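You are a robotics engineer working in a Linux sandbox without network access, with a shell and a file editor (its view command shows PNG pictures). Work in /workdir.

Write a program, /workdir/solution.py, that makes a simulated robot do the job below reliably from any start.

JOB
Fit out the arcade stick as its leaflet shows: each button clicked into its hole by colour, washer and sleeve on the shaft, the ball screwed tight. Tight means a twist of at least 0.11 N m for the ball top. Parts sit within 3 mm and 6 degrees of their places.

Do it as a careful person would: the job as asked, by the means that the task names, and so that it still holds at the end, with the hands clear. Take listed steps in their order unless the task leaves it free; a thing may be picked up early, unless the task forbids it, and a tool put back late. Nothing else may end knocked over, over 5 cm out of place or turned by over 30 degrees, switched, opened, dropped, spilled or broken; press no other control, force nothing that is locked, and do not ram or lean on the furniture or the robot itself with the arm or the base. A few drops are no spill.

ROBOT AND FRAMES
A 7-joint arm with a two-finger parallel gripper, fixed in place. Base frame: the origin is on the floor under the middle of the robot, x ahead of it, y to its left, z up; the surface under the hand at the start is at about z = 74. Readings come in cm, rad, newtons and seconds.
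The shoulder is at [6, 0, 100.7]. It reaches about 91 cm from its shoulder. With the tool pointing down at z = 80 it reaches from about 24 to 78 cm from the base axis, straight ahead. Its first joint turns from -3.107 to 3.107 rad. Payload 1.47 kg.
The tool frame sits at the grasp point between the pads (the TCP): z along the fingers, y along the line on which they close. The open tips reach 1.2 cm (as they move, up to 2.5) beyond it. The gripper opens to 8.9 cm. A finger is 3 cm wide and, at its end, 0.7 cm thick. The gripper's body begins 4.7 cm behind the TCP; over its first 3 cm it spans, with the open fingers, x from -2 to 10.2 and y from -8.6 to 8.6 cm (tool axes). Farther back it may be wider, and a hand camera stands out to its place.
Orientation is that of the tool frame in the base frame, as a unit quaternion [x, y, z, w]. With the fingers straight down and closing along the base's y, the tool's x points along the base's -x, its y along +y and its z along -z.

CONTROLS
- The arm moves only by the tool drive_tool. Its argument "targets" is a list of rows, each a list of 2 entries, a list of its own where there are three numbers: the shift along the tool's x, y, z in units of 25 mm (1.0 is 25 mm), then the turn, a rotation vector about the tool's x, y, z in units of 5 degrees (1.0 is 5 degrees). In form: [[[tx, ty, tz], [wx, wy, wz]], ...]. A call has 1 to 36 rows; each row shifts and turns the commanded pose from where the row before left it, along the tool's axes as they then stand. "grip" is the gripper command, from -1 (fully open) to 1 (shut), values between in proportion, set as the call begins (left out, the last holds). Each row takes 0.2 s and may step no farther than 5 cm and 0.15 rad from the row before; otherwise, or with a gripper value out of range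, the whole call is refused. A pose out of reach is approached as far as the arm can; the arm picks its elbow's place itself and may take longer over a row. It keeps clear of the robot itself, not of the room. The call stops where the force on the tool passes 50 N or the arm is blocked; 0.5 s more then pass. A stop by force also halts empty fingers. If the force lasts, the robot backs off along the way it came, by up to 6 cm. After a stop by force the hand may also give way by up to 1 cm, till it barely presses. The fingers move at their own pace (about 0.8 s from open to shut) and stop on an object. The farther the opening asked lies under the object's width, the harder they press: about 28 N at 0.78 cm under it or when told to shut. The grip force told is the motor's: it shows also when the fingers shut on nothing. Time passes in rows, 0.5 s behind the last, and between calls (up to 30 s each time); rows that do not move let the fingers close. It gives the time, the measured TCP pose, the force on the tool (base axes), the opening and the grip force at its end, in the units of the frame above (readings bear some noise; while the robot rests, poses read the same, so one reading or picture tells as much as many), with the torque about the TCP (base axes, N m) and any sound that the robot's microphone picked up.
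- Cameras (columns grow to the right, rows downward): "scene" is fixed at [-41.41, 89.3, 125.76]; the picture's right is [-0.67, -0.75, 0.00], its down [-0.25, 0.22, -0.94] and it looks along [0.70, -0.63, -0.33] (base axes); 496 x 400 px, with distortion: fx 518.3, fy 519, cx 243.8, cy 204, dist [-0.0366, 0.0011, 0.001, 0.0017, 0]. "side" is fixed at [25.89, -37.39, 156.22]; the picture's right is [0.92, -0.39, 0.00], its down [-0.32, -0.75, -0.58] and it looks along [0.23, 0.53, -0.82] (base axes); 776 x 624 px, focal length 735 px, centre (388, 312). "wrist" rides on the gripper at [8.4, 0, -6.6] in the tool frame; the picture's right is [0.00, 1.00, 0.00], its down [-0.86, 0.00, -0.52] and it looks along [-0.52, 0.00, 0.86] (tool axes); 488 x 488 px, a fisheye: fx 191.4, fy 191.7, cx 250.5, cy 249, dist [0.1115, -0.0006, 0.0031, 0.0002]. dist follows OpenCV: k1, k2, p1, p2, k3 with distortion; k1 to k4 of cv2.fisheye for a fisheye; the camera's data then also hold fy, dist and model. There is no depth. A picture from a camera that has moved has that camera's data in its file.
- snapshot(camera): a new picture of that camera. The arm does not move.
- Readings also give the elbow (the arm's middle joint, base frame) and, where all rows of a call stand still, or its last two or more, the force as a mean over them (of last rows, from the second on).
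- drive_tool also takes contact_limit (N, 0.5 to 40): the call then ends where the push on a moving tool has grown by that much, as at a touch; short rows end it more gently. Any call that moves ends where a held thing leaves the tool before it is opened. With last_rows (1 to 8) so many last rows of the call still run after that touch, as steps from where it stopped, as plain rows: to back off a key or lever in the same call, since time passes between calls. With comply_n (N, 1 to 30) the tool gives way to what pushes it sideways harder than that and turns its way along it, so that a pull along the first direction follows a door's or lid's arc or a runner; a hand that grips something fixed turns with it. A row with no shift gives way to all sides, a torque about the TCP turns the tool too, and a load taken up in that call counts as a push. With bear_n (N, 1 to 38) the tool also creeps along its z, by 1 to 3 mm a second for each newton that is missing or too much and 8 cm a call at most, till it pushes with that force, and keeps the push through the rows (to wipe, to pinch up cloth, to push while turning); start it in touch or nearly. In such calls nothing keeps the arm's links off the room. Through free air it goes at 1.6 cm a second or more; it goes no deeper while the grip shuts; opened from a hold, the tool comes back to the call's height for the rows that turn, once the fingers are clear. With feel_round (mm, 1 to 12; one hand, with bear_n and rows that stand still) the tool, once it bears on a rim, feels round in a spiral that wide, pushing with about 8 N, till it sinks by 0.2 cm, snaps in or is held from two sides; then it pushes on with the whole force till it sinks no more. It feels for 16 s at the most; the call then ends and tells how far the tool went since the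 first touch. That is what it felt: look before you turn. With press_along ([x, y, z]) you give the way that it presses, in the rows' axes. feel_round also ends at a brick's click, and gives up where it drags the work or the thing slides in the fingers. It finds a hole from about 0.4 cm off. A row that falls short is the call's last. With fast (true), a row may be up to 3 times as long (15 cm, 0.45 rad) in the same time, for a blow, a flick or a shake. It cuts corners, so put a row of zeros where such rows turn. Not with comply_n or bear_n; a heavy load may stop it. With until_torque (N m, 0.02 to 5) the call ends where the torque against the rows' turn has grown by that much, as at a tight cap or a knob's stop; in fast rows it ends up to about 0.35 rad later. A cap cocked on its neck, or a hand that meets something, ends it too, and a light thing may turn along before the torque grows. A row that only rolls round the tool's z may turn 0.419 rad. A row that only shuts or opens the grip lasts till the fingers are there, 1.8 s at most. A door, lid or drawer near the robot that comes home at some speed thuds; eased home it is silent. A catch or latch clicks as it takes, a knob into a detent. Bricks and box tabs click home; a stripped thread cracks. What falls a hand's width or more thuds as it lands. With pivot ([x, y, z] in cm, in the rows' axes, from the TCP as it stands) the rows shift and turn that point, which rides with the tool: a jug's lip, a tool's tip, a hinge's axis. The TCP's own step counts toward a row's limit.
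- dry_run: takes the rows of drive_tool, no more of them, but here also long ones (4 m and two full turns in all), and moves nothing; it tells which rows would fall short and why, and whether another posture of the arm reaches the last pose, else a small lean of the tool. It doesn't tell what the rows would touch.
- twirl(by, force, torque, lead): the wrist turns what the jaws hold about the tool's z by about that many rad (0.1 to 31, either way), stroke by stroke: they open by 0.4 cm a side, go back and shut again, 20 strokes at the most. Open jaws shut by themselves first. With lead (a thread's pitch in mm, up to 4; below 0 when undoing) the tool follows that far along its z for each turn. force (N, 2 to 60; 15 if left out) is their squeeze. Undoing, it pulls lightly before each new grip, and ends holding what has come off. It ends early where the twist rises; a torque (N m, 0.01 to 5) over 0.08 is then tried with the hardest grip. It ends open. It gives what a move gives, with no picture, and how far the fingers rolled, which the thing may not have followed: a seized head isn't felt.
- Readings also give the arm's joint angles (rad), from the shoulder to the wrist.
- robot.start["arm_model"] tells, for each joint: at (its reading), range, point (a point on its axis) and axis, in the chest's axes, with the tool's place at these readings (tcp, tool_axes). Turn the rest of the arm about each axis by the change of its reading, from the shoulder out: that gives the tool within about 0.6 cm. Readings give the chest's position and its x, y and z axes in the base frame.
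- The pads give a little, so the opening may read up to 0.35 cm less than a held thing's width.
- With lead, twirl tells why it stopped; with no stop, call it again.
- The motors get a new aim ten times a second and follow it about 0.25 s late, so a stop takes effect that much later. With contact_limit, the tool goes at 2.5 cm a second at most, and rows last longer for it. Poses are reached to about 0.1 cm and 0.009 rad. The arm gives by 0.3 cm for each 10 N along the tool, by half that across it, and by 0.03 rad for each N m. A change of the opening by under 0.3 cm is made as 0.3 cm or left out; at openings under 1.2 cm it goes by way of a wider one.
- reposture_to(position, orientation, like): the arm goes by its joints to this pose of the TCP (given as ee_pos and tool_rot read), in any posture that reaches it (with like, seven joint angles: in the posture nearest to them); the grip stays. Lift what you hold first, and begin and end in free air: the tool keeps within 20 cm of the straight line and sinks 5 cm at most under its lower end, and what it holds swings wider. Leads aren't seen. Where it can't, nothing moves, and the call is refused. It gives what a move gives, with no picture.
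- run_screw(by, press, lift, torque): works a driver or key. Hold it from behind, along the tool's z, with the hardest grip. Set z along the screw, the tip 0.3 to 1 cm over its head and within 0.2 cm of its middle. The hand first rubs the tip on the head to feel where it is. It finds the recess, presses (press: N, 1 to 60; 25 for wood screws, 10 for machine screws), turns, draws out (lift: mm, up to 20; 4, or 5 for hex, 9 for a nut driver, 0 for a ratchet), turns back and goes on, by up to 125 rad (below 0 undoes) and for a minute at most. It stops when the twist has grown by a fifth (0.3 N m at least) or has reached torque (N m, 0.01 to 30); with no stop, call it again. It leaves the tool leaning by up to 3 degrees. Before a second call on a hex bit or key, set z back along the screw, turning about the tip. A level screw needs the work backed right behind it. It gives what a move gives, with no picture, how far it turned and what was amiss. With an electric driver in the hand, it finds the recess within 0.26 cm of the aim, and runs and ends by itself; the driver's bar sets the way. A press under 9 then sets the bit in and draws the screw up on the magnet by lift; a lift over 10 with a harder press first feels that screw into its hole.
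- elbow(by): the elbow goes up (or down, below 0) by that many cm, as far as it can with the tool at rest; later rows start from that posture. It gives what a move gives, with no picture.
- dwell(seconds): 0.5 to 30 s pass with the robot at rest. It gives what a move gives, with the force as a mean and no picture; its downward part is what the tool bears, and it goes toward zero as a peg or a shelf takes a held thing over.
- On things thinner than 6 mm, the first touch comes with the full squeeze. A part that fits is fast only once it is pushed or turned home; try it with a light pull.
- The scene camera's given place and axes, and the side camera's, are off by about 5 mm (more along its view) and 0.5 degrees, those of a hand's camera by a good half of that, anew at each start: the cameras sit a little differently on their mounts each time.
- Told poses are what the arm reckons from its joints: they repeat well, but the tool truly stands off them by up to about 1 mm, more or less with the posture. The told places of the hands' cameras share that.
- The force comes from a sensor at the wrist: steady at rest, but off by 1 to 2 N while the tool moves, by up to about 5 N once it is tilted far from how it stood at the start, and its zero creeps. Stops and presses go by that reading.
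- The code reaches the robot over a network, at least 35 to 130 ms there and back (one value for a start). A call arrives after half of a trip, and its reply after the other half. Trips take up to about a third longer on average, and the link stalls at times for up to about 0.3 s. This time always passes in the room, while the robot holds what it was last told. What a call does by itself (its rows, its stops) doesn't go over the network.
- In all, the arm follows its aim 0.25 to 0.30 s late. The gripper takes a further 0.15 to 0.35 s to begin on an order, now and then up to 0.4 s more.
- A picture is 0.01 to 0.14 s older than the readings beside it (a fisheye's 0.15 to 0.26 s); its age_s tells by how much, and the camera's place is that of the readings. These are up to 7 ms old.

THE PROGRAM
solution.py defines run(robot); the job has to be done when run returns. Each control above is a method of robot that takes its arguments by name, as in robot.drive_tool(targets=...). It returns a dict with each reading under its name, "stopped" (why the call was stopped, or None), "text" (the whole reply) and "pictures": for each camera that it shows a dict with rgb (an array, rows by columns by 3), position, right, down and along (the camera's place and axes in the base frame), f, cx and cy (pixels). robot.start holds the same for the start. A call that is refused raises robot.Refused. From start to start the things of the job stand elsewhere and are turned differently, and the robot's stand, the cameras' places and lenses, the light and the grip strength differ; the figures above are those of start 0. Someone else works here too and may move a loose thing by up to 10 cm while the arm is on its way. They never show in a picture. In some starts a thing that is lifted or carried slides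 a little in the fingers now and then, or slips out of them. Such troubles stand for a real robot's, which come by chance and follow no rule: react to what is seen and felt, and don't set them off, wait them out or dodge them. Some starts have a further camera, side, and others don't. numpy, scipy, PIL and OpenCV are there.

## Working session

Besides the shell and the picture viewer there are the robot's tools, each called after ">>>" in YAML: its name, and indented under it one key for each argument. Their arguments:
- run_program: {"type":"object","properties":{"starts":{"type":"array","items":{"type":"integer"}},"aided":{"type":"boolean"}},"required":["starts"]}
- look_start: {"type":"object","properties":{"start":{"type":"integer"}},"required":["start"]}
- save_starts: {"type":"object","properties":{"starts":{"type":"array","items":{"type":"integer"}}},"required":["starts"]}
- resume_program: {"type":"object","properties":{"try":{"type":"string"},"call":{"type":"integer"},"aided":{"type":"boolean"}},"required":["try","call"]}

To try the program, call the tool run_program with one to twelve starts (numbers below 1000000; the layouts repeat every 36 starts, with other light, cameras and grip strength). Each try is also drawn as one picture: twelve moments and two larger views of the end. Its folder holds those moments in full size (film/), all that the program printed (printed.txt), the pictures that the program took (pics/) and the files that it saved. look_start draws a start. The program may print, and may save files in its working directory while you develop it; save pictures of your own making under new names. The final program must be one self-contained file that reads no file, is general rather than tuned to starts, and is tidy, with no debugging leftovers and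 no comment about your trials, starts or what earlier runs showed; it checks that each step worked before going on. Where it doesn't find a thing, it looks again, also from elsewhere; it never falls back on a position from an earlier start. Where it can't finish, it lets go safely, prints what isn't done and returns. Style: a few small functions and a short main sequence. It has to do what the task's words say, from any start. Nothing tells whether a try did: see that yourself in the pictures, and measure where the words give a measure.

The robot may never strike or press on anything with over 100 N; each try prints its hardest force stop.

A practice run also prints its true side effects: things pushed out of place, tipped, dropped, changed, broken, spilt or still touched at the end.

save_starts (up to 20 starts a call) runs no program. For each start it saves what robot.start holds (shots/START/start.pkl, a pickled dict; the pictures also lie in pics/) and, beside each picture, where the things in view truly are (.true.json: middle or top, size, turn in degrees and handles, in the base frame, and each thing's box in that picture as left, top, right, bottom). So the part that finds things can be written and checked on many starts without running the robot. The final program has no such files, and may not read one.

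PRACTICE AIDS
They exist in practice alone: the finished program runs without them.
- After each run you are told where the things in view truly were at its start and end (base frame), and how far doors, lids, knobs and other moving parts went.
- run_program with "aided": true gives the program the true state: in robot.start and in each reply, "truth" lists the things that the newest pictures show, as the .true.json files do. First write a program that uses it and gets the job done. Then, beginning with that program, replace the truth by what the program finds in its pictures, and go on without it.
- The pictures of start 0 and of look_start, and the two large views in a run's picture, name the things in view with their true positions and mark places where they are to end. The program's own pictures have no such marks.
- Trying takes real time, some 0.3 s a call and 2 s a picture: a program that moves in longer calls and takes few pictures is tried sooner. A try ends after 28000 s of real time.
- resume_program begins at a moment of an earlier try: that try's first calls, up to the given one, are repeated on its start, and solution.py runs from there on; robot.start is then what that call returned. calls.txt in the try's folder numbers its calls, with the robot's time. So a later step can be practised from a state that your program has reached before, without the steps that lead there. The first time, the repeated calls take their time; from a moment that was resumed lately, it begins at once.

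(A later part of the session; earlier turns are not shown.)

```bash
cd /workdir && cat build.sh && wc -l dev/*.py && cat dev/p1.py
```

```text
#!/bin/sh
cd /workdir; cat dev/p1.py dev/p2.py dev/p3.py > dev/cur.py
if [ "$1" = final ]; then cp dev/cur.py solution.py; else cat dev/cur.py $1 dev/dbg.py > solution.py; fi
python3 -c "import ast;ast.parse(open('solution.py').read())" && python3 -c "import solution" ; rm -rf __pycache__
    47 dev/base.py
  1012 dev/cur.py
    50 dev/dbg.py
    24 dev/e1.py
    22 dev/e2.py
    30 dev/e3.py
    29 dev/e4.py
    14 dev/e5.py
   288 dev/p1.py
   259 dev/p2.py
    78 dev/p2_old.py
   196 dev/p2a.py
   465 dev/p3.py
    37 dev/vis0.py
  2551 total
"""Fit out the arcade stick: nine buttons, dust washer, shaft sleeve and ball top.

Lengths are in cm, angles in rad. Everything is found with the wrist camera, whose
mounting error is first measured on the hole pattern of the case.
"""
import itertools
from dataclasses import dataclass, replace

import cv2
import numpy as np
from scipy.ndimage import gaussian_filter1d, map_coordinates, maximum_filter
from scipy.optimize import least_squares
from scipy.spatial.transform import Rotation

UP = np.array([0.0, 0.0, 1.0])

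# The robot: shoulder, and the camera's place in the tool frame.
SHOULDER = np.array([6.0, 0.0, 100.7])
CAMERA = np.array([8.4, 0.0, -6.6])
FULL_OPENING = 8.9
TABLE_GUESS = 74.0

# The case: x runs from the lever to the buttons, y towards the START button.
CASE_HALF = np.array([15.0, 10.0])
CASE_HEIGHT = 5.8
SHAFT, SHAFT_HEIGHT = (-9.2, -0.4), 3.6
BIG_HOLES = [(-0.8, 1.0), (3.0, 2.4), (6.8, 2.4), (10.6, 1.8),
             (-0.8, -3.0), (3.0, -1.6), (6.8, -1.6), (10.6, -2.2)]
START_HOLE = (-1.8, 7.2)
FREE_SPOTS = [(-9.0, -6.8), (7.5, 7.0), (3.0, -7.0), (-9.0, 6.5)]
TRAY_FLOOR, RAIL_HEIGHT = 0.4, 1.2


class Failed(Exception):
    """A step could not be done."""


class Mishap(Failed):
    """Something went amiss that a new attempt may put right."""


# ---------------------------------------------------------------- geometry

def unit(v):
    return v / np.maximum(np.linalg.norm(v, axis=-1, keepdims=True), 1e-9)


def wrap(angle):
    return (angle + np.pi) % (2 * np.pi) - np.pi


def heading(angle):
    return np.stack([np.cos(angle), np.sin(angle), 0 * angle], -1)


def bearing(p):
    """Direction of a point as seen from the shoulder."""
    return np.arctan2(p[1] - SHOULDER[1], p[0] - SHOULDER[0])


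def tool_axes(yaw, tilt=0.0):
    """Fingers down with the camera on the side `yaw`; a positive tilt raises the camera."""
    upright = np.column_stack([heading(yaw), heading(yaw - np.pi / 2), -UP])
    return upright @ Rotation.from_rotvec([0, tilt, 0]).as_matrix()


def tip_reach(opening):
    """How far the finger tips stand beyond the TCP."""
    return np.interp(opening, [0, 1.4, 3.3, 4.5, 6.0, 8.9], [2.47, 2.53, 2.5, 2.37, 2.14, 1.27])


def reachable(p, yaw, tilt=0.0):
    """True if the arm gets there unstretched and with its last joint clear of the stops."""
    along = tool_axes(yaw, tilt)[:, 2]
    flange = p - 24.7 * along - SHOULDER
    stretch = np.hypot(flange @ along, np.linalg.norm(np.cross(flange, along)) - 7.6)
    return 17 < stretch < 63.8 and abs(wrap(yaw - bearing(p))) < 2.6


def ring(centre, radius, count=40):
    """Points and tangents of a level circle."""
    angles = np.linspace(0, 2 * np.pi, count, endpoint=False)
    return centre + radius * heading(angles), heading(angles + np.pi / 2)


def frame_round(axis):
    """Some set of axes whose third one is `axis`."""
    axis = unit(axis)
    first = unit(np.cross(np.eye(3)[abs(axis).argmin()], axis))
    return np.column_stack([first, np.cross(axis, first), axis])


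def box_corners(xs, ys, zs):
    return np.array(list(itertools.product(xs, ys, zs)), float)


def join(pieces):
    return tuple(np.concatenate(column) for column in zip(*pieces))


# ---------------------------------------------------------------- the arm

class Arm:
    """Keeps the last readings and moves the tool in base coordinates."""

    def __init__(self, robot):
        self.robot = robot
        self.mount = np.zeros(6)
        self.heard = ""
        self.held = self.sight = None
        self.read(robot.start)

    def read(self, reply):
        self.p = np.array(reply["ee_pos"], float)
        self.axes = Rotation.from_quat(reply["tool_rot"]).as_matrix()
        self.yaw = np.arctan2(self.axes[0, 1], -self.axes[1, 1])
        self.tilt = np.arctan2(self.axes[:, 2] @ heading(self.yaw), -self.axes[2, 2])
        self.opening = reply["opening"]
        self.stopped = reply["stopped"]
        self.heard += str(reply.get("heard") or "")
        self.reply = reply
        return not self.stopped

    def drive(self, rows, **options):
        return self.read(self.robot.drive_tool(targets=rows, **options))

    def rest(self, rows=1, **options):
        return self.drive([[[0, 0, 0], [0, 0, 0]]] * rows, **options)

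    def grip(self, opening):
        self.rest(grip=float(np.clip(1 - 2 * opening / FULL_OPENING, -1, 1)))

    def move(self, p, yaw=None, tilt=None, step=3.0, **options):
        """Go straight to a pose, turning the way that the last joint allows. False if stopped."""
        yaw = self.yaw if yaw is None else yaw
        tilt = self.tilt if tilt is None else tilt
        turn = (wrap(yaw - bearing(p)) - wrap(self.yaw - bearing(self.p))
                + wrap(bearing(p) - bearing(self.p)))
        swing = np.hypot(turn, tilt - self.tilt)
        count = int(max(np.linalg.norm(p - self.p) / step, swing / 0.12)) + 1
        rows, axes = [], self.axes
        for share in np.arange(1, count + 1) / count:
            goal = tool_axes(self.yaw + share * turn, self.tilt + share * (tilt - self.tilt))
            shift = (p - self.p) @ axes / count / 2.5
            spin = Rotation.from_matrix(axes.T @ goal).as_rotvec(degrees=True) / 5
            rows.append([shift.tolist(), spin.tolist()])
            axes = goal
        return all(self.drive(rows[i:i + 36], **options) for i in range(0, count, 36))

    def look(self):
        picture = self.robot.snapshot(camera="wrist")["pictures"]["wrist"]
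        return View(picture, self)


# ---------------------------------------------------------------- pictures

def tint(log_rgb):
    red, green, blue = np.moveaxis(log_rgb, -1, 0)
    return np.stack([red - green, blue - green, (red + green + blue) / 3], -1)


class View:
    """A picture of the wrist camera, with the camera's pose and the hand masked out."""

    def __init__(self, picture, arm):
        self.rgb = picture["rgb"].astype(np.float32)
        self.focal = np.array([picture["f"], picture["fy"]])
        self.centre = np.array([picture["cx"], picture["cy"]])
        self.lens = np.r_[np.array(picture["dist"])[::-1], 1]
        self.told_eye = np.array(picture["position"], float)
        self.told_axes = Rotation.from_matrix(
            np.array([picture[key] for key in ("right", "down", "along")])).as_matrix()
        self.tool, self.tool_axes = arm.p, arm.axes
        self.remount(arm.mount)
        self.clear = np.zeros(self.rgb.shape[:2], np.uint8)
        cv2.circle(self.clear, self.centre.astype(int).tolist(), len(self.clear) // 2 - 10, 1, -1)
        half, tip = arm.opening / 2, tip_reach(arm.opening)
        for side in (-1, 1):
            self.hide(box_corners((-1.6, 1.6), side * (half + np.array([-0.1, 0.9])), (-2, tip + 0.1)))
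            self.hide(box_corners((-1.6, 1.8), side * (half + np.array([0, 2.2])), (-4, tip - 2)))
            self.hide(box_corners((-1.6, 1.8), side * (half + np.array([0, 5])), (-6, tip - 4.5)))
        self.clear[int(self.project(self.tool + self.tool_axes @ [2.2, 0, -4.3])[1]):] = 0

    def remount(self, mount):
        """Correct the told pose by a shift and a turn in the camera's own axes."""
        self.eye = self.told_eye + mount[:3] @ self.told_axes
        self.axes = Rotation.from_rotvec(mount[3:]).as_matrix() @ self.told_axes

    def hide(self, tool_points):
        pixels = self.project(self.tool + tool_points @ self.tool_axes.T)
        cv2.fillConvexPoly(self.clear, cv2.convexHull(pixels.astype(np.int32)), 0)

    def project(self, points):
        q = (points - self.eye) @ self.axes.T
        off_axis = np.maximum(np.hypot(q[..., 0], q[..., 1]), 1e-9)
        angle = np.arctan2(off_axis, q[..., 2])
        bent = angle * np.polyval(self.lens, angle ** 2)
        return q[..., :2] * (bent / off_axis)[..., None] * self.focal + self.centre

    def crossing(self, points, height):
        """Where the sight lines through these points cross a level plane."""
        rays = points - self.eye
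        return self.eye + rays * (height - self.eye[2]) / rays[..., 2:]

    def sample(self, pixels):
        return np.maximum(cv2.remap(self.rgb, pixels.astype(np.float32), None, cv2.INTER_CUBIC), 0)

    def shows(self, pixels):
        return map_coordinates(self.clear, [pixels[..., 1], pixels[..., 0]], order=0) > 0

    def edges(self, points, tangents, reach):
        """The strongest edge across each point: its pixel, normal and contrast (0 if hidden)."""
        pixels = self.project(points)
        normals = unit(self.project(points + 0.01 * tangents) - pixels)[:, ::-1] * [1, -1]
        offsets = np.arange(-reach - 2, reach + 2.01, 0.25)
        light = (self.sample(pixels[:, None] + normals[:, None] * offsets[:, None]) / 255) ** 2.2
        slopes = np.linalg.norm(gaussian_filter1d(light, 2.5, axis=1, order=1), axis=2)
        slopes *= 1.8 / (light.mean((1, 2))[:, None] + 0.005)
        best = slopes[:, 8:-8].argmax(1) + 8
        before, peak, after = (slopes[np.arange(len(best)), best + i] for i in (-1, 0, 1))
        fine = np.clip((before - after) / np.minimum(before - 2 * peak + after, -1e-9) / 2, -1, 1)
        found = pixels + normals * (offsets[best] + fine / 4)[:, None]
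        return found, normals, peak * (peak >= np.maximum(before, after)) * self.shows(pixels)


class Plan:
    """A view redrawn on a level plane, to search it for outlines of known size."""

    def __init__(self, view, centre, half, cell):
        steps = np.arange(-half, half, cell)
        self.cell = cell
        self.points = centre + np.stack([*np.meshgrid(steps, steps), np.zeros((len(steps),) * 2)], -1)
        pixels = view.project(self.points)
        self.log = np.log(view.sample(pixels) + 12)
        gy, gx = np.gradient(cv2.GaussianBlur(self.log, None, 0.8), cell, axis=(0, 1))
        slope = gx + 1j * gy
        self.field = (slope ** 2).sum(2) / ((abs(slope) ** 2).sum(2) + 0.3 ** 2) * view.shows(pixels)

    def mean(self, width):
        """The log colour, averaged over squares of that width."""
        return cv2.blur(self.log, (int(width / self.cell) | 1,) * 2)

    def match(self, points, tangents):
        """For every cell, how well the edges run along this outline (at most 1)."""
        cells = np.round(points[:, :2] / self.cell).astype(int)
        size = abs(cells).max()
        kernel = np.zeros((2 * size + 1,) * 2, complex)
        np.add.at(kernel, tuple((cells + size).T[::-1]), -(tangents[:, 0] + 1j * tangents[:, 1]) ** 2)
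        kernel /= (tangents[:, :2] ** 2).sum()
        return sum(cv2.filter2D(part(self.field).astype(np.float32), -1, part(kernel),
                                borderType=cv2.BORDER_CONSTANT) for part in (np.real, np.imag))

    def peaks(self, score, least, count):
        """The best local maxima of a score map, as index pairs."""
        rows, columns = np.nonzero((score == maximum_filter(score, int(2 / self.cell))) & (score > least))
        order = np.argsort(-score[rows, columns])[:count]
        return list(zip(rows[order], columns[order]))


def fit_edges(views, outline, place, start, spread, reaches=(3, 2, 1.5)):
    """Adjust parameters until a model's edges lie on those of the pictures.

    outline(x, view) gives the model's points and tangents, place(x, view, points) puts them
    into the room. Returns the parameters and, per view, the share of points on an edge.
    """
    x = start = np.array(start, float)
    for reach in reaches:
        marks = []
        for view in views:
            points, tangents = outline(x, view)
            placed = place(x, view, points)
            found, normals, contrast = view.edges(placed, place(x, view, points + tangents) - placed, reach)
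            marks.append((view, points, found, normals, np.clip(contrast / 0.06 - 0.25, 0, 1),
                          view.shows(view.project(placed))))

        def gaps(x):
            return [np.sum((view.project(place(x, view, points)) - found) * normals, 1)
                    for view, points, found, normals, _, _ in marks]

        def residuals(x):
            softened = [mark[4] * np.sign(gap) * np.sqrt(np.log1p((gap / (0.25 * reach)) ** 2))
                        for mark, gap in zip(marks, gaps(x))]
            return np.concatenate(softened + [(x - start) / spread])

        x = least_squares(residuals, x, x_scale=spread, max_nfev=15).x
    shares = [np.sum((mark[4] > 0.2) & (abs(gap) < 1.1)) / max(mark[5].sum(), 0.4 * len(gap), 1)
              for mark, gap in zip(marks, gaps(x))]
    return x, np.array(shares)
```

```bash
cd /workdir && cat dev/p2.py
```

```text
# ---------------------------------------------------------------- the parts

@dataclass(frozen=True)
class Shape:
    """A round part. Heights count along its axis from where the fingers take it."""
    profile: tuple      # (radius, height), from the bottom up
    overlap: float      # how far the finger tips reach past the grip
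    bore: float = 0.0   # radius of a dark bore, if it has one
    rim: tuple = ()     # (radius, height) of an edge that also shows inside the outline

    @property
    def width(self):
        return 2 * max(radius for radius, _ in self.profile)

    @property
    def bottom(self):
        return self.profile[0][1]

    @property
    def top(self):
        return self.profile[-1][1]

    def radius_at(self, heights):
        return np.interp(heights, *np.array(self.profile).T[::-1], left=0, right=0)

    def rests(self):
        """The ways it can rest, in groups: its axes and the height of its centre."""
        if self is BALL:
            return [([UP], -self.bottom)]
        if self is WASHER:
            return [([UP], -self.bottom), ([UP], RAIL_HEIGHT - TRAY_FLOOR - self.bottom)]
        lying = heading(np.arange(0, 2 * np.pi, np.pi / 10))
        if self is SLEEVE:
            return [([UP], -self.bottom), (lying[:10], self.width / 2)]
        return [([UP], -self.bottom), ([-UP], self.top), (unit(lying + 0.1 * UP), self.width / 2)]

    def outline(self, eye):
        """Points and tangents of the edges seen from `eye`, all in the part's own frame."""
        if self is BALL:
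            radius, distance = self.width / 2, np.linalg.norm(eye)
            circle = ring(UP * radius ** 2 / distance, radius * np.sqrt(1 - (radius / distance) ** 2))
            return tuple(vectors @ frame_round(eye).T for vectors in circle)
        mouth = np.sign(eye[2]) * self.top if self.bore and abs(unit(eye)[2]) > 0.35 else None
        pieces = [ring(height * UP, radius) for radius, height in self.profile if radius and height != mouth]
        heights = np.arange(self.bottom + 0.3, self.top - 0.2, 0.15)
        heights = heights[self.radius_at(heights + 0.1) == self.radius_at(heights - 0.1)]
        radii = self.radius_at(heights)
        spread = np.arccos(radii / np.maximum(np.hypot(*eye[:2]), radii))
        for side in (-spread, spread):
            points = radii[:, None] * heading(np.arctan2(eye[1], eye[0]) + side) + heights[:, None] * UP
            pieces.append((points, 0 * points + UP))
        points, tangents = join(pieces)
        steps = np.arange(-4, 4, 0.06)
        probes = points[:, None] + unit(eye - points)[:, None] * steps[:, None]
        solid = np.hypot(probes[..., 0], probes[..., 1]) < self.radius_at(probes[..., 2]) - 0.015
        if self.rim:
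            solid[np.ix_(points[:, 2] == self.rim[1], steps < 0)] = False
        contour = points[~solid.any(1)], tangents[~solid.any(1)]
        return contour if mouth is None else join([contour, ring(mouth * UP, self.bore)])

    def outline_at(self, centre, axis, eye):
        own = frame_round(axis)
        points, tangents = self.outline((eye - centre) @ own)
        return centre + points @ own.T, tangents @ own.T


def button_shape(radius):
    return Shape(((radius - 0.3, -2.08), (radius - 0.18, -1.9), (radius - 0.18, -0.08), (radius, -0.05),
                  (radius, 0.11), (radius - 0.34, 0.3), (radius - 0.34, 0.58), (0, 0.8)),
                 0.5, rim=(radius, 0.11))


BUTTON, SMALL_BUTTON = button_shape(1.66), button_shape(1.35)
WASHER = Shape(((1.9, -0.08), (1.9, 0.08)), 0.35)
SLEEVE = Shape(((0.7, -1.2), (0.7, 1.2)), 0.2, 0.48)
BALL = Shape(((1.0, -1.45), (1.75, 0.0), (0, 1.75)), 0.8)


@dataclass(frozen=True)
class Kind:
    """A part of the kit; its tint is log red/green, blue/green and brightness against the panel."""
    name: str
    shape: Shape
    tint: tuple


RED = Kind("red button", BUTTON, (0.85, -0.1, -0.4))
YELLOW = Kind("yellow button", BUTTON, (0.17, -0.8, -0.15))
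GREEN = Kind("green button", BUTTON, (-0.52, -0.4, -0.4))
BLUE = Kind("blue button", BUTTON, (-0.32, 0.38, -0.3))
WHITE = Kind("white button", SMALL_BUTTON, (0.03, -0.05, 0.15))
DUST_WASHER = Kind("dust washer", WASHER, (0.03, -0.05, -0.9))
SHAFT_SLEEVE = Kind("shaft sleeve", SLEEVE, (0.02, -0.06, -0.35))
BALL_TOP = Kind("ball top", BALL, (0.9, -0.1, -0.5))
KINDS = [RED, YELLOW, GREEN, BLUE, WHITE, DUST_WASHER, SHAFT_SLEEVE, BALL_TOP]
LEAFLET_BUTTONS = list(zip([RED, YELLOW, GREEN, BLUE, BLUE, GREEN, RED, YELLOW, WHITE],
                           BIG_HOLES + [START_HOLE]))


@dataclass(eq=False)
class Part:
    kind: Kind
    centre: np.ndarray
    axis: np.ndarray
    score: float = 0.0
    floor: float = 0.0

    def moved(self, origin, axes):
        """The part, given in a frame with this origin and these axes, in the outer frame."""
        return replace(self, centre=origin + axes @ self.centre, axis=axes @ self.axis)

    def within(self, origin, axes):
        return self.moved(-origin @ axes, axes.T)

    def apart(self, other):
        return np.linalg.norm(self.centre - other.centre)

    def outline(self, eye):
        return self.kind.shape.outline_at(self.centre, self.axis, eye)

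    def fitted(self, views, spread, frame=np.eye(3), reaches=(3, 2, 1.5)):
        """The part as it best fits the views; `spread` bounds its shifts and turns in `frame`."""
        own = frame_round(self.axis)

        def pose(x):
            return self.centre + frame @ x[:3], Rotation.from_rotvec(frame @ x[3:]).as_matrix() @ own

        def outline(x, view):
            centre, axes = pose(x)
            return self.kind.shape.outline((view.eye - centre) @ axes)

        def place(x, view, points):
            centre, axes = pose(x)
            return centre + points @ axes.T

        x, shares = fit_edges(views, outline, place, np.zeros(6), np.array(spread), reaches)
        centre, axes = pose(x)
        return replace(self, centre=centre, axis=axes[:, 2], score=shares.min())


def spot_parts(view, case, on_panel):
    """Everything in a view that looks like a part resting on the panel, or else on a tray or the mat."""
    floor = case.pose[2] if on_panel else case.table + TRAY_FLOOR
    drop = view.eye[2] - floor - 1.5
    plan = Plan(view, view.eye - drop * UP, drop, drop / 180)
    over_case = (abs(case.local(view.crossing(plan.points, case.pose[2]))[..., :2]) < CASE_HALF).all(2)
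    parts = []
    for shape in (BUTTON, SMALL_BUTTON, WASHER, SLEEVE, BALL):
        tints = tint(plan.mean(0.75 * shape.width) - case.colour)
        for axes, height in shape.rests():
            centre = np.r_[view.eye[:2], floor + height]
            outlines = [shape.outline_at(centre, axis, view.eye) for axis in axes]
            matches = np.array([plan.match(view.crossing(points, floor + 1.5) - view.eye, tangents)
                                for points, tangents in outlines]) * (over_case == on_panel)
            if shape.bore and len(axes) == 1:
                matches *= np.clip((plan.mean(1.4) - plan.mean(0.5)).mean(2) / 0.4, 0, 1)
            for kind in (kind for kind in KINDS if kind.shape is shape):
                unlike = (((tints - kind.tint) / [0.25, 0.25, 0.55]) ** 2).sum(2)
                score = matches.max(0) * np.exp(-unlike ** 2 / 4)
                for row, column in plan.peaks(score, 0.4, 5):
                    best = matches[:, row, column].argmax()
                    found = view.crossing(plan.points[row, column], outlines[best][0][:, 2].mean())
                    part = Part(kind, np.r_[found[:2], centre[2]], axes[best], score[row, column], floor)
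                    parts.append(part if on_panel or not on_mat(view, case, part) else lowered(view, part))
    return [part for part in parts if not case.holds(part)]


def on_mat(view, case, part):
    """True if the part has the blue mat all round it."""
    points = part.outline(view.eye)[0]
    middle = np.r_[part.centre[:2], points[:, 2].mean()]
    around = view.sample(view.project(points + 0.45 * unit(points - middle))[None])[0]
    return np.median(tint(np.log(around + 12) - case.colour) @ [-1, 1, 0]) > 0.2


def lowered(view, part):
    return replace(part, centre=view.crossing(part.centre, part.centre[2] - TRAY_FLOOR), floor=part.floor - TRAY_FLOOR)


# ---------------------------------------------------------------- the case

class Case:
    """The case's pose (x, y, panel height, yaw), its open holes and the parts fitted so far."""

    def __init__(self):
        self.pose = np.array([0, 0, TABLE_GUESS + CASE_HEIGHT, 0])
        self.holes = {**dict.fromkeys(BIG_HOLES, 1.53), START_HOLE: 1.22, SHAFT: 1.11}
        self.parts = []
        self.colour = None

    @property
    def table(self):
        return self.pose[2] - CASE_HEIGHT

    @property
    def forward(self):
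        """The direction across the case that leads away from the robot."""
        return self.pose[3] + np.pi / 2 * np.sign(np.sin(bearing(self.pose) - self.pose[3]))

    def at(self, spot, height=0.0):
        return self.place(self.pose, None, np.array([*spot, height]))

    def local(self, points):
        return (points - self.pose[:3]) @ Rotation.from_rotvec(self.pose[3] * UP).as_matrix()

    @staticmethod
    def place(pose, view, points):
        return pose[:3] + points @ Rotation.from_rotvec(pose[3] * UP).as_matrix().T

    def outline(self, pose, view):
        points, tangents = join([ring(np.array([*hole, 0]), radius) for hole, radius in self.holes.items()]
                                + [part.outline(self.local(view.eye)) for part in self.parts])
        return points[points[:, 2] >= 0], tangents[points[:, 2] >= 0]

    def add(self, kind, hole, height):
        self.holes.pop(hole, None)
        self.parts.append(Part(kind, np.array([*hole, height]), UP))

    def holds(self, part):
        """True if what was seen there is an open hole or a part already fitted."""
        x, y, height = self.local(part.centre)
        taken = [fitted.centre[:2] for fitted in self.parts] + [SHAFT]
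        return height > 0 and np.linalg.norm(np.subtract(taken, (x, y)), axis=1).min() < 1.3

    def room(self, points):
        """The least distance of these points from the case with its buttons and lever."""
        local = self.local(points)
        boxes = [((0, 0, -3), (*CASE_HALF, 3)), ((4.9, -0.3, 0), (7.4, 4.4, 0.6)),
                 ((*SHAFT, 0), (0.7, 0.7, SHAFT_HEIGHT))]
        return min(np.linalg.norm(np.maximum(abs(local - middle) - half, 0), axis=1).min()
                   for middle, half in boxes)

    def search(self, view):
        """Look for the pattern of the eight big holes anywhere in a view."""
        plan = Plan(view, np.r_[view.tool[:2], self.pose[2]], 45, 0.15)
        score = np.max([plan.match(*ring(0, radius)) for radius in (1.4, 1.52, 1.64)], 0)
        spots = np.array([complex(*plan.points[cell][:2]) for cell in plan.peaks(score, 0.4, 40)])
        holes = np.array([complex(*hole) for hole in BIG_HOLES])
        best, pose = 6.0, None
        for (a, b), (i, j) in itertools.product(itertools.permutations(spots, 2), ((0, 3), (4, 7), (1, 7))):
            turn = (b - a) / (holes[j] - holes[i])
            if abs(abs(turn) - 1) < 0.12:
                expected = a + (holes - holes[i]) * turn
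                votes = np.exp(-(abs(expected[:, None] - spots).min(1) / 0.5) ** 2).sum()
                if votes > best:
                    middle = expected.mean() - holes.mean() * turn / abs(turn)
                    best, pose = votes, [middle.real, middle.imag, self.pose[2], np.angle(turn)]
        if pose is not None:
            self.pose = np.array(pose)
        return pose is not None

    def track(self, view):
        """Refine the pose in a view. False if the case isn't where it was."""
        pose, shares = fit_edges([view], self.outline, self.place, self.pose, np.array([1, 1, 0.001, 0.1]))
        if shares[0] > 0.55:
            self.pose = np.r_[pose[:2], self.pose[2], pose[3]]
        return shares[0] > 0.55
```

```bash
cd /workdir && cat dev/p3.py
```

```text
# ---------------------------------------------------------------- getting about

def block_points(*spans):
    return box_corners(*(np.linspace(*span, 5) for span in spans))


def finger_points(opening):
    half, tip = opening / 2, tip_reach(opening)
    return np.vstack([block_points((-1.5, 1.5), side * (half + np.array([0, 0.7])), (tip - 2, tip))
                      for side in (-1, 1)])


def hand_points(opening):
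    """Points that fill out the fingers, their links, the body and the camera, in the tool frame."""
    half, tip = opening / 2, tip_reach(opening)
    blocks = [((-2.3, 2.3), (-5, 5), (-9, -4.5)), ((-4, 4), (-5.5, 5.5), (-28, -11)),
              ((-6, -3), (-2.5, 2.5), (-13, -8)), ((7, 11), (-1.6, 1.6), (-10, -5.5))]
    for side in (-1, 1):
        blocks += [((-1.5, 1.5), side * (half + np.array([0, 1.8])), (tip - 5, tip - 2.2)),
                   ((-1, 1), side * (half + np.array([0, 4.2])), (-7, tip - 6))]
    return np.vstack([finger_points(opening)] + [block_points(*block) for block in blocks])


def safe_level(arm, case, tilt):
    """The TCP height at which the hand and its load pass over the lever."""
    sink = max(-(hand_points(arm.opening) @ tool_axes(0.0, t)[2]).min() for t in (0.0, tilt))
    hang = 0.4 - arm.held.kind.shape.bottom if arm.held else 0.0
    return case.pose[2] + SHAFT_HEIGHT + 0.8 + sink + max(hang - 0.8, 0.4)


def travel(arm, case, p, yaw, tilt=0.0):
    """Go up, across and down to a pose."""
    level = max(safe_level(arm, case, t) for t in (arm.tilt, tilt))
    done = arm.p[2] > level - 0.3 or arm.move(np.r_[arm.p[:2], level])
    done = done and arm.move(np.r_[p[:2], max(level, p[2])], yaw, tilt)
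    if not (done and (p[2] > level - 0.1 or arm.move(p, yaw, tilt, step=0.5, contact_limit=8))):
        raise Mishap(f"the move was stopped ({arm.stopped})")


def camera_over(point, level, yaw, tilt):
    """The TCP position at this level that puts the camera straight above a point."""
    return np.r_[(point - tool_axes(yaw, tilt) @ CAMERA)[:2], level]


def look_down(arm, case, point, yaw, tilt):
    p = camera_over(point, safe_level(arm, case, tilt), yaw, tilt)
    while not reachable(p, yaw, tilt) and np.linalg.norm(p - SHOULDER) > 50:
        p -= heading(bearing(p))
    travel(arm, case, p, yaw, tilt)
    return arm.look()


# ---------------------------------------------------------------- finding things

def find_case(arm, case):
    """Find the case from where the hand is, or else from high up along the bench."""
    if case.search(arm.look()):
        return
    for radius, direction in itertools.product((50, 38, 60), (0.6, 0.0, 1.2, -0.6, 1.8)):
        travel(arm, case, SHOULDER + radius * heading(direction) + 4 * UP, direction, 0.2)
        if case.search(arm.look()):
            return
    raise Failed("the case was not found")


def touch_panel(arm, case):
    spot = case.at((-4.5, -5.0))
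    arm.grip(0)
    travel(arm, case, spot + 4.5 * UP, arm.yaw)
    if arm.move(spot + UP, step=0.2, contact_limit=3):
        raise Mishap("the panel was not felt")
    case.pose[2] = arm.p[2] - tip_reach(0)
    arm.move(arm.p + 5 * UP)
    arm.grip(FULL_OPENING)


def view_case(arm, case):
    """Pictures of the panel from five sides, with the big holes' pixels in each."""
    side = np.sign(wrap(arm.yaw - bearing(arm.p))) or 1
    views, pixels = [], []
    for turn, x, height in ((2.4, 8, 11), (1.3, -5, 9), (0, 3, 13), (-1.3, 9, 9), (-2.4, -5, 11)):
        yaw = bearing(case.at((x, 0))) + side * turn
        travel(arm, case, case.at((x, 0), height) - 4 * heading(yaw), yaw)
        view = arm.look()
        if not case.search(view):
            raise Mishap("the case is out of sight")
        pose, _ = fit_edges([view], case.outline, case.place, case.pose, np.array([1, 1, 2, 0.1]), (5, 3, 2))
        views.append(view)
        pixels.append(view.project(case.place(pose, view, np.c_[BIG_HOLES, np.zeros(8)])))
    return views, pixels


def calibrate(arm, case):
    """Measure the case's pose and colour, and how the camera sits on the hand."""
    def place(x, view, points):
        view.remount(x[4:])
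        return case.place(x, view, points)

    def residuals(x):
        gaps = [view.project(place(x, view, np.c_[BIG_HOLES, np.zeros(8)])) - seen
                for view, seen in zip(views, pixels)]
        return np.r_[np.ravel(gaps), (x - start) / spread]

    find_case(arm, case)
    views, pixels = view_case(arm, case)
    touch_panel(arm, case)
    start, spread = np.r_[case.pose, arm.mount], np.array([2, 2, 0.001, 0.1, 0.5, 0.5, 1, 0.02, 0.02, 0.02])
    x, shares = fit_edges(views, case.outline, place, least_squares(residuals, start, x_scale=spread).x, spread)
    if shares.min() < 0.6:
        raise Mishap("the pictures of the case disagree")
    case.pose, arm.mount = x[:4], x[4:]
    bare = np.array([[case.at((along, -6)) for along in range(-12, 13)]])
    case.colour = np.median(np.log([view.sample(view.project(bare)) + 12 for view in views]), (0, 1, 2))


def survey(arm, case, shift):
    """Sweep the bench, `shift` ahead of the case's middle; returns the parts seen from two places."""
    arm.grip(FULL_OPENING)
    along = heading(case.forward - np.pi / 2)
    along *= np.sign((case.pose[:3] - arm.p) @ along) or 1
    views = []
    for x in (-33, -22, -9, 9, 22, 33):
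        point = case.pose[:3] + x * along + shift * heading(case.forward)
        yaw = bearing(point)
        point = point - max(np.linalg.norm((point - SHOULDER)[:2]) - 80, 0) * heading(yaw)
        for tilt in (0.45, 0.2, 0.0, 0.7):
            p = camera_over(point, case.table + 17, yaw, tilt)
            if reachable(p, yaw, tilt):
                travel(arm, case, p, yaw, tilt)
                views.append(arm.look())
                if abs(x) < 10 and not case.track(views[-1]) and case.search(views[-1]):
                    case.track(views[-1])
                break
    sightings = [spot_parts(view, case, False) + spot_parts(view, case, True) for view in views]
    stock = []
    for first, second in itertools.combinations(sightings, 2):
        stock += [replace(a, centre=(a.centre + b.centre) / 2, score=(a.score + b.score) / 2)
                  for a, b in itertools.product(first, second)
                  if a.kind is b.kind and a.apart(b) < 0.7 and abs(a.axis @ b.axis) > 0.8]
    return stock


# ---------------------------------------------------------------- taking a part

@dataclass
class Grasp:
    p: np.ndarray
    yaw: float
    tilt: float

    @property
    def axes(self):
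        return tool_axes(self.yaw, self.tilt)

    def back(self, distance):
        return self.p - distance * self.axes[:, 2], self.yaw, self.tilt


def righting_tilt(held):
    """The tool's tilt at which the held part stands upright."""
    return np.arctan2(held.axis[0], -held.axis[2])


def fits_in(held):
    """True if the part can be fitted the way it is held."""
    most = {BALL: (-0.15, 0.15), WASHER: (-0.3, 0.6), SLEEVE: (-0.3, 0.7)}.get(held.kind.shape, (-0.25, 0.25))
    return most[0] < righting_tilt(held) < most[1]


def grasp_choices(part):
    """Grasps that close square to the part's axis and keep the finger tips off the floor."""
    shape, spare = part.kind.shape, part.centre[2] - part.floor - 0.08
    if abs(part.axis[2]) > 0.97:
        yaws = bearing(part.centre) + np.arange(-2.4, 2.41, 0.15)
    else:
        yaws = np.arctan2(part.axis[1], part.axis[0]) + np.array([0, np.pi])
    for yaw, tilt in itertools.product(yaws, (0, 0.12, 0.24, 0.36, 0.48, 0.6, 0.8, 1.05, -0.24, -0.5)):
        x = -np.clip(2 * tilt, -0.9, 0.9)
        overlap = min(shape.overlap, (spare - (1.5 - abs(x)) * abs(np.sin(tilt))) / np.cos(tilt))
        if overlap > -0.02:
            yield Grasp(part.centre - tool_axes(yaw, tilt) @ [x, 0, tip_reach(shape.width) - overlap], yaw, tilt)


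def clutter_map(view, part):
    """A function that tells how many edges of other things lie under given points."""
    plan = Plan(view, np.r_[part.centre[:2], part.floor + 0.9], 7, 0.1)
    edges = np.clip((abs(plan.field) - 0.8) / 0.15, 0, 1)
    own = (view.crossing(part.outline(view.eye)[0], plan.points[0, 0, 2]) - plan.points[0, 0])[:, :2] / plan.cell
    mask = cv2.fillConvexPoly(np.zeros_like(edges), cv2.convexHull(own.round().astype(np.int32)), 1)
    edges = cv2.GaussianBlur(edges * (1 - cv2.dilate(mask, np.ones((7, 7)))), None, 2)
    return lambda points: map_coordinates(edges, ((points - plan.points[0, 0]) / plan.cell).T[1::-1], order=1)


def plan_grasp(arm, case, part, clutter=None):
    """The reachable grasp that has most room and needs least turning of the part."""
    opening, floor = part.kind.shape.width + 1.0, part.floor
    hand, fingers = hand_points(opening), finger_points(opening)

    def cost(grasp):
        points, tips = (grasp.p + cloud @ grasp.axes.T for cloud in (hand, fingers))
        lifted = np.r_[grasp.back(5)[0][:2], case.pose[2] + 8]
        if not all(reachable(p, grasp.yaw, grasp.tilt) for p in (grasp.p, lifted)):
            return np.inf
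        room = min(case.room(points[len(fingers) * (floor > case.table + 3):]),
                   points[len(fingers):, 2].min() - case.table - 0.8)
        held = upside_up(part.within(grasp.p, grasp.axes))
        tilt = righting_tilt(held)
        turning = 3 * abs(grasp.tilt) if fits_in(held) else 4 + 4 * max(-0.52 - tilt, tilt - 1.05, 0)
        low = tips[tips[:, 2] < max(floor + 1.4, tips[:, 2].min() + 0.1)]
        crowding = 3 * clutter(low).mean() if clutter else 0
        return (turning + 20 * max(0.8 - room, 0) + crowding + 0.3 * max(np.cos(grasp.yaw - case.forward), 0)
                + 0.2 * abs(abs(wrap(grasp.yaw - bearing(grasp.p))) - 1.6)
                + 0.1 * abs(wrap(grasp.yaw - bearing(grasp.p)) - wrap(arm.yaw - bearing(arm.p))))

    best = min(grasp_choices(part), key=cost, default=None)
    if best is None or cost(best) == np.inf:
        raise Mishap(f"the {part.kind.name} is out of reach")
    return best


def upside_up(held):
    """A washer or sleeve goes on either way round: count its axis towards the hand."""
    if held.kind.shape in (WASHER, SLEEVE) and held.axis[2] > 0:
        return replace(held, axis=-held.axis)
    return held


def settled(part, views):
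    """The part as fitted to the view from above, scored by how well all views bear it out."""
    lean, spin = 0.2 if part.axis[2] < -0.9 else 0.001, 0.3 if abs(part.axis[2]) < 0.9 else 0.001
    free = part.fitted(views, [0.5, 0.5, 0.5, lean, lean, spin])
    rise = abs(free.centre[2] - part.centre[2])
    score = (part.score + free.score - 0.25 * rise) / 2
    if rise > 0.7:
        return replace(free, score=score)
    fit = replace(part, axis=free.axis).fitted(views[:1], [0.3, 0.3] + [0.001] * 4, reaches=(2, 1.5))
    return replace(fit, score=score)


def inspect(arm, case, guess):
    """Look at a part from above and from the side. Returns it with a grasp, the hand near it."""
    arm.grip(guess.kind.shape.width + 1.0)
    grasp = plan_grasp(arm, case, guess)
    above = look_down(arm, case, guess.centre, grasp.yaw, grasp.tilt)
    rivals = [part for part in spot_parts(above, case, guess.floor > case.table + 3)
              if np.hypot(*(part.centre - guess.centre)[:2]) < 1.5]
    alike = [part for part in rivals if part.kind is guess.kind]
    if not alike:
        raise Mishap(f"the {guess.kind.name} is not where it was")
    likely = max(alike, key=promise)
    clutter = clutter_map(above, likely)
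    travel(arm, case, *plan_grasp(arm, case, likely, clutter).back(3.5))
    views = [above, arm.look()]
    part = max((settled(rival, views) for rival in rivals), key=promise)
    if part.kind is not guess.kind or part.score < 0.5:
        raise Mishap(f"that is not the {guess.kind.name}")
    return part, plan_grasp(arm, case, part, clutter)


def promise(part):
    """How well a part was seen, with a lead for the way that parts are laid out."""
    return part.score + 0.05 * (part.axis[2] > 0.9)


def seen_in_hand(arm, view, held):
    """Where the held part appears to be, in the tool frame."""
    part = held.moved(arm.p, arm.axes)
    fit = part.fitted([view], [0.02, 0.3, 0.3, 0.001, 0.1, 0.001], arm.axes, (4, 2.5, 1.5))
    return fit.within(arm.p, arm.axes)


def pick(arm, case, guess):
    part, grasp = inspect(arm, case, guess)
    width = part.kind.shape.width
    if abs(wrap(grasp.yaw - arm.yaw)) + abs(grasp.tilt - arm.tilt) > 0.35:
        travel(arm, case, *grasp.back(3.5))
    for distance, step in ((1.2, 0.5), (0.4, 0.3), (0, 0.2)):
        if not arm.move(*grasp.back(distance), step=step, contact_limit=4) and np.linalg.norm(arm.p - grasp.p) > 0.25:
            raise Mishap(f"something is in the way to the {part.kind.name}")
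    arm.grip(width - 1)
    if abs(arm.opening - width) > 0.15:
        arm.grip(width + 1)
        raise Mishap(f"the {part.kind.name} was missed")
    arm.held = upside_up(part.within(arm.p, arm.axes))
    arm.held.centre[1] = arm.held.axis[1] = 0
    arm.sight = seen_in_hand(arm, arm.look(), arm.held)
    arm.held.centre[1] = arm.sight.centre[1]
    if not (arm.move(arm.p + 1.5 * UP, step=0.5) and arm.move(arm.p - 3 * arm.axes[:, 2])):
        raise Mishap(f"the {part.kind.name} was lost")


def check_hold(arm, view):
    """Follow a slide of the part in the fingers, and mask the part in the view."""
    held = arm.held
    sight = seen_in_hand(arm, view, arm.sight)
    if abs(arm.opening - held.kind.shape.width) > 0.3:
        raise Mishap(f"the {held.kind.name} was lost")
    turn = righting_tilt(sight) - righting_tilt(arm.sight)
    if sight.apart(arm.sight) > 0.2 or abs(turn) > 0.1:
        arm.held = Part(held.kind, held.centre + sight.centre - arm.sight.centre,
                        Rotation.from_rotvec([0, -turn, 0]).apply(held.axis))
        arm.sight = sight
    view.hide(sight.outline(CAMERA)[0] * 1.08 - sight.centre * 0.08)


def let_go(arm):
    width = arm.held.kind.shape.width
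    arm.held = None
    arm.grip(width + 0.7)
    arm.move(arm.p + 3 * UP, step=1)


def set_down(arm, case):
    """Put the held part on a bare spot of the panel: upright if the hand can tilt so far, else lying."""
    held, shape = arm.held, arm.held.kind.shape
    tilt, height = righting_tilt(held), -shape.bottom
    if not -0.65 < tilt < 1.15:
        tilt, height = tilt - np.sign(tilt) * 1.5, shape.width / 2
    hand = hand_points(shape.width + 0.7)[len(finger_points(0)):]

    def pose(spot, yaw):
        return case.at(spot, height) - tool_axes(yaw, tilt) @ held.centre

    def cost(choice):
        p, yaw = pose(*choice), choice[1]
        if not (reachable(p, yaw, tilt) and reachable(p + 7 * UP, yaw, tilt)):
            return np.inf
        points = p + hand @ tool_axes(yaw, tilt).T
        ahead = (points - case.pose[:3]) @ heading(case.forward) - 0.5 * (points[:, 2] - case.table)
        return -min(case.room(points), CASE_HALF[1] - ahead.max(), 2) + 0.1 * FREE_SPOTS.index(choice[0])

    spot, yaw = min(itertools.product(FREE_SPOTS, np.arange(-np.pi, np.pi, 0.2)), key=cost)
    travel(arm, case, pose(spot, yaw) + UP, yaw, tilt)
    arm.move(pose(spot, yaw) - 0.5 * UP, yaw, tilt, step=0.15, contact_limit=3)
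    placed = Part(held.kind, case.at(spot, height), arm.axes @ held.axis, 1.0, case.pose[2])
    let_go(arm)
    return placed


# ---------------------------------------------------------------- fitting a part

def insert(arm, case, hole, entry, depth, enough):
    """Lower the held part `depth` into or onto its place; its lower end meets that at `entry`."""
    for attempt in range(4):
        tilt = righting_tilt(arm.held)
        turn = wrap(arm.yaw - bearing(arm.p)) if arm.held.kind.shape is not BALL else 2.4
        yaw = min(bearing(case.at(hole)) + np.arange(-2.4, 2.41, 0.1), key=lambda yaw: (
            not reachable(case.at(hole, 7), yaw, tilt), abs(yaw - bearing(case.at(hole)) - turn)))
        view = look_down(arm, case, case.at(hole), yaw, tilt)
        check_hold(arm, view)
        if not case.track(view):
            find_case(arm, case)
            continue
        if not fits_in(arm.held):
            break
        tilt = righting_tilt(arm.held)

        def pose(height):
            end = arm.held.centre + arm.held.kind.shape.bottom * arm.held.axis
            return case.at(hole, entry + height) - tool_axes(yaw, tilt) @ end

        travel(arm, case, pose(1.5), yaw, tilt)
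        for height, step in ((0.7, 0.3), (0.25, 0.2), (-depth, 0.15)):
            if not arm.move(pose(height), yaw, tilt, step=step, contact_limit=6):
                break
        if attempt and arm.p[2] > pose(-enough)[2]:
            arm.rest(3, bear_n=4, feel_round=2.5, press_along=(-UP @ arm.axes).tolist())
        if arm.p[2] <= pose(-enough)[2] and abs(arm.opening - arm.held.kind.shape.width) < 0.3:
            return
    raise Mishap(f"the {arm.held.kind.name} would not go in")


def fit_button(arm, case, hole):
    kind = arm.held.kind
    arm.heard = ""
    insert(arm, case, hole, 0, 0.8, 0.5)
    let_go(arm)
    arm.grip(0)
    for force in (20, 28):
        arm.move(case.at(hole, tip_reach(0) + 1.7), arm.yaw, 0.0, step=0.5, contact_limit=10)
        arm.move(case.at(hole, tip_reach(0) - 0.5), step=0.2, contact_limit=force)
        top = arm.p[2] - tip_reach(0) - case.pose[2]
        arm.move(arm.p + 3 * UP)
        if "snap" in arm.heard and top < 1.1:
            return case.add(kind, hole, 0.08)
    raise Mishap(f"the {kind.name} did not click")


def fit_washer(arm, case, hole):
    insert(arm, case, hole, SHAFT_HEIGHT, 2.8, 2.3)
    let_go(arm)
    case.add(DUST_WASHER, hole, 0.1)


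def fit_sleeve(arm, case, hole):
    insert(arm, case, hole, SHAFT_HEIGHT, 3.1, 2.5)
    let_go(arm)


def fit_ball(arm, case, hole):
    insert(arm, case, hole, SHAFT_HEIGHT, 0.6, 0.15)
    arm.held = None
    for _ in range(5):
        if not arm.read(arm.robot.twirl(by=25, force=15, torque=0.16, lead=1.0)):
            break
    tight = "torque asked" in (arm.stopped or "")
    arm.move(arm.p + 8 * UP)
    if not tight:
        raise Failed("the ball did not tighten")


def fetch(arm, case, stock, kind):
    """Get a part of this kind into the hand, held so that it can be fitted."""
    doubted = []
    for attempt in range(8):
        choices = [part for part in stock if part.kind is kind]
        if not choices:
            stock[:] = survey(arm, case, (0, -8, 6)[attempt % 3])
            continue
        guess = max(choices, key=lambda part: promise(part) - 0.2 * sum(part.apart(d) < 2 for d in doubted))
        stock[:] = [part for part in stock if np.hypot(*(part.centre - guess.centre)[:2]) > 2]
        try:
            pick(arm, case, guess)
        except Mishap as mishap:
            print(f"Looking again: {mishap}.")
            arm.held = None
            doubted.append(guess)
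            stock.clear()
            continue
        if fits_in(arm.held):
            return
        stock.append(set_down(arm, case))
    raise Failed(f"no {kind.name} could be taken")


def install(arm, case, stock, kind, hole, fit):
    for _ in range(4):
        try:
            fetch(arm, case, stock, kind)
            return fit(arm, case, hole)
        except Mishap as mishap:
            print(f"Trying again: {mishap}.")
            if arm.held and abs(arm.opening - kind.shape.width) < 0.3:
                stock.append(set_down(arm, case))
            else:
                arm.held = None
                stock.clear()
    raise Failed(f"the {kind.name} could not be fitted")


def run(robot):
    arm, case, stock = Arm(robot), Case(), []
    steps = [(kind, hole, fit_button) for kind, hole in LEAFLET_BUTTONS]
    steps += [(DUST_WASHER, SHAFT, fit_washer), (SHAFT_SLEEVE, SHAFT, fit_sleeve), (BALL_TOP, SHAFT, fit_ball)]
    try:
        calibrate(arm, case)
        while steps:
            install(arm, case, stock, *steps[0])
            steps.pop(0)
        print("The arcade stick is fitted out.")
    except Failed as failure:
        print(f"Stopped: {failure}. Not fitted: {', '.join(step[0].name for step in steps)}.")
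    arm.move(arm.p + 5 * UP)
```

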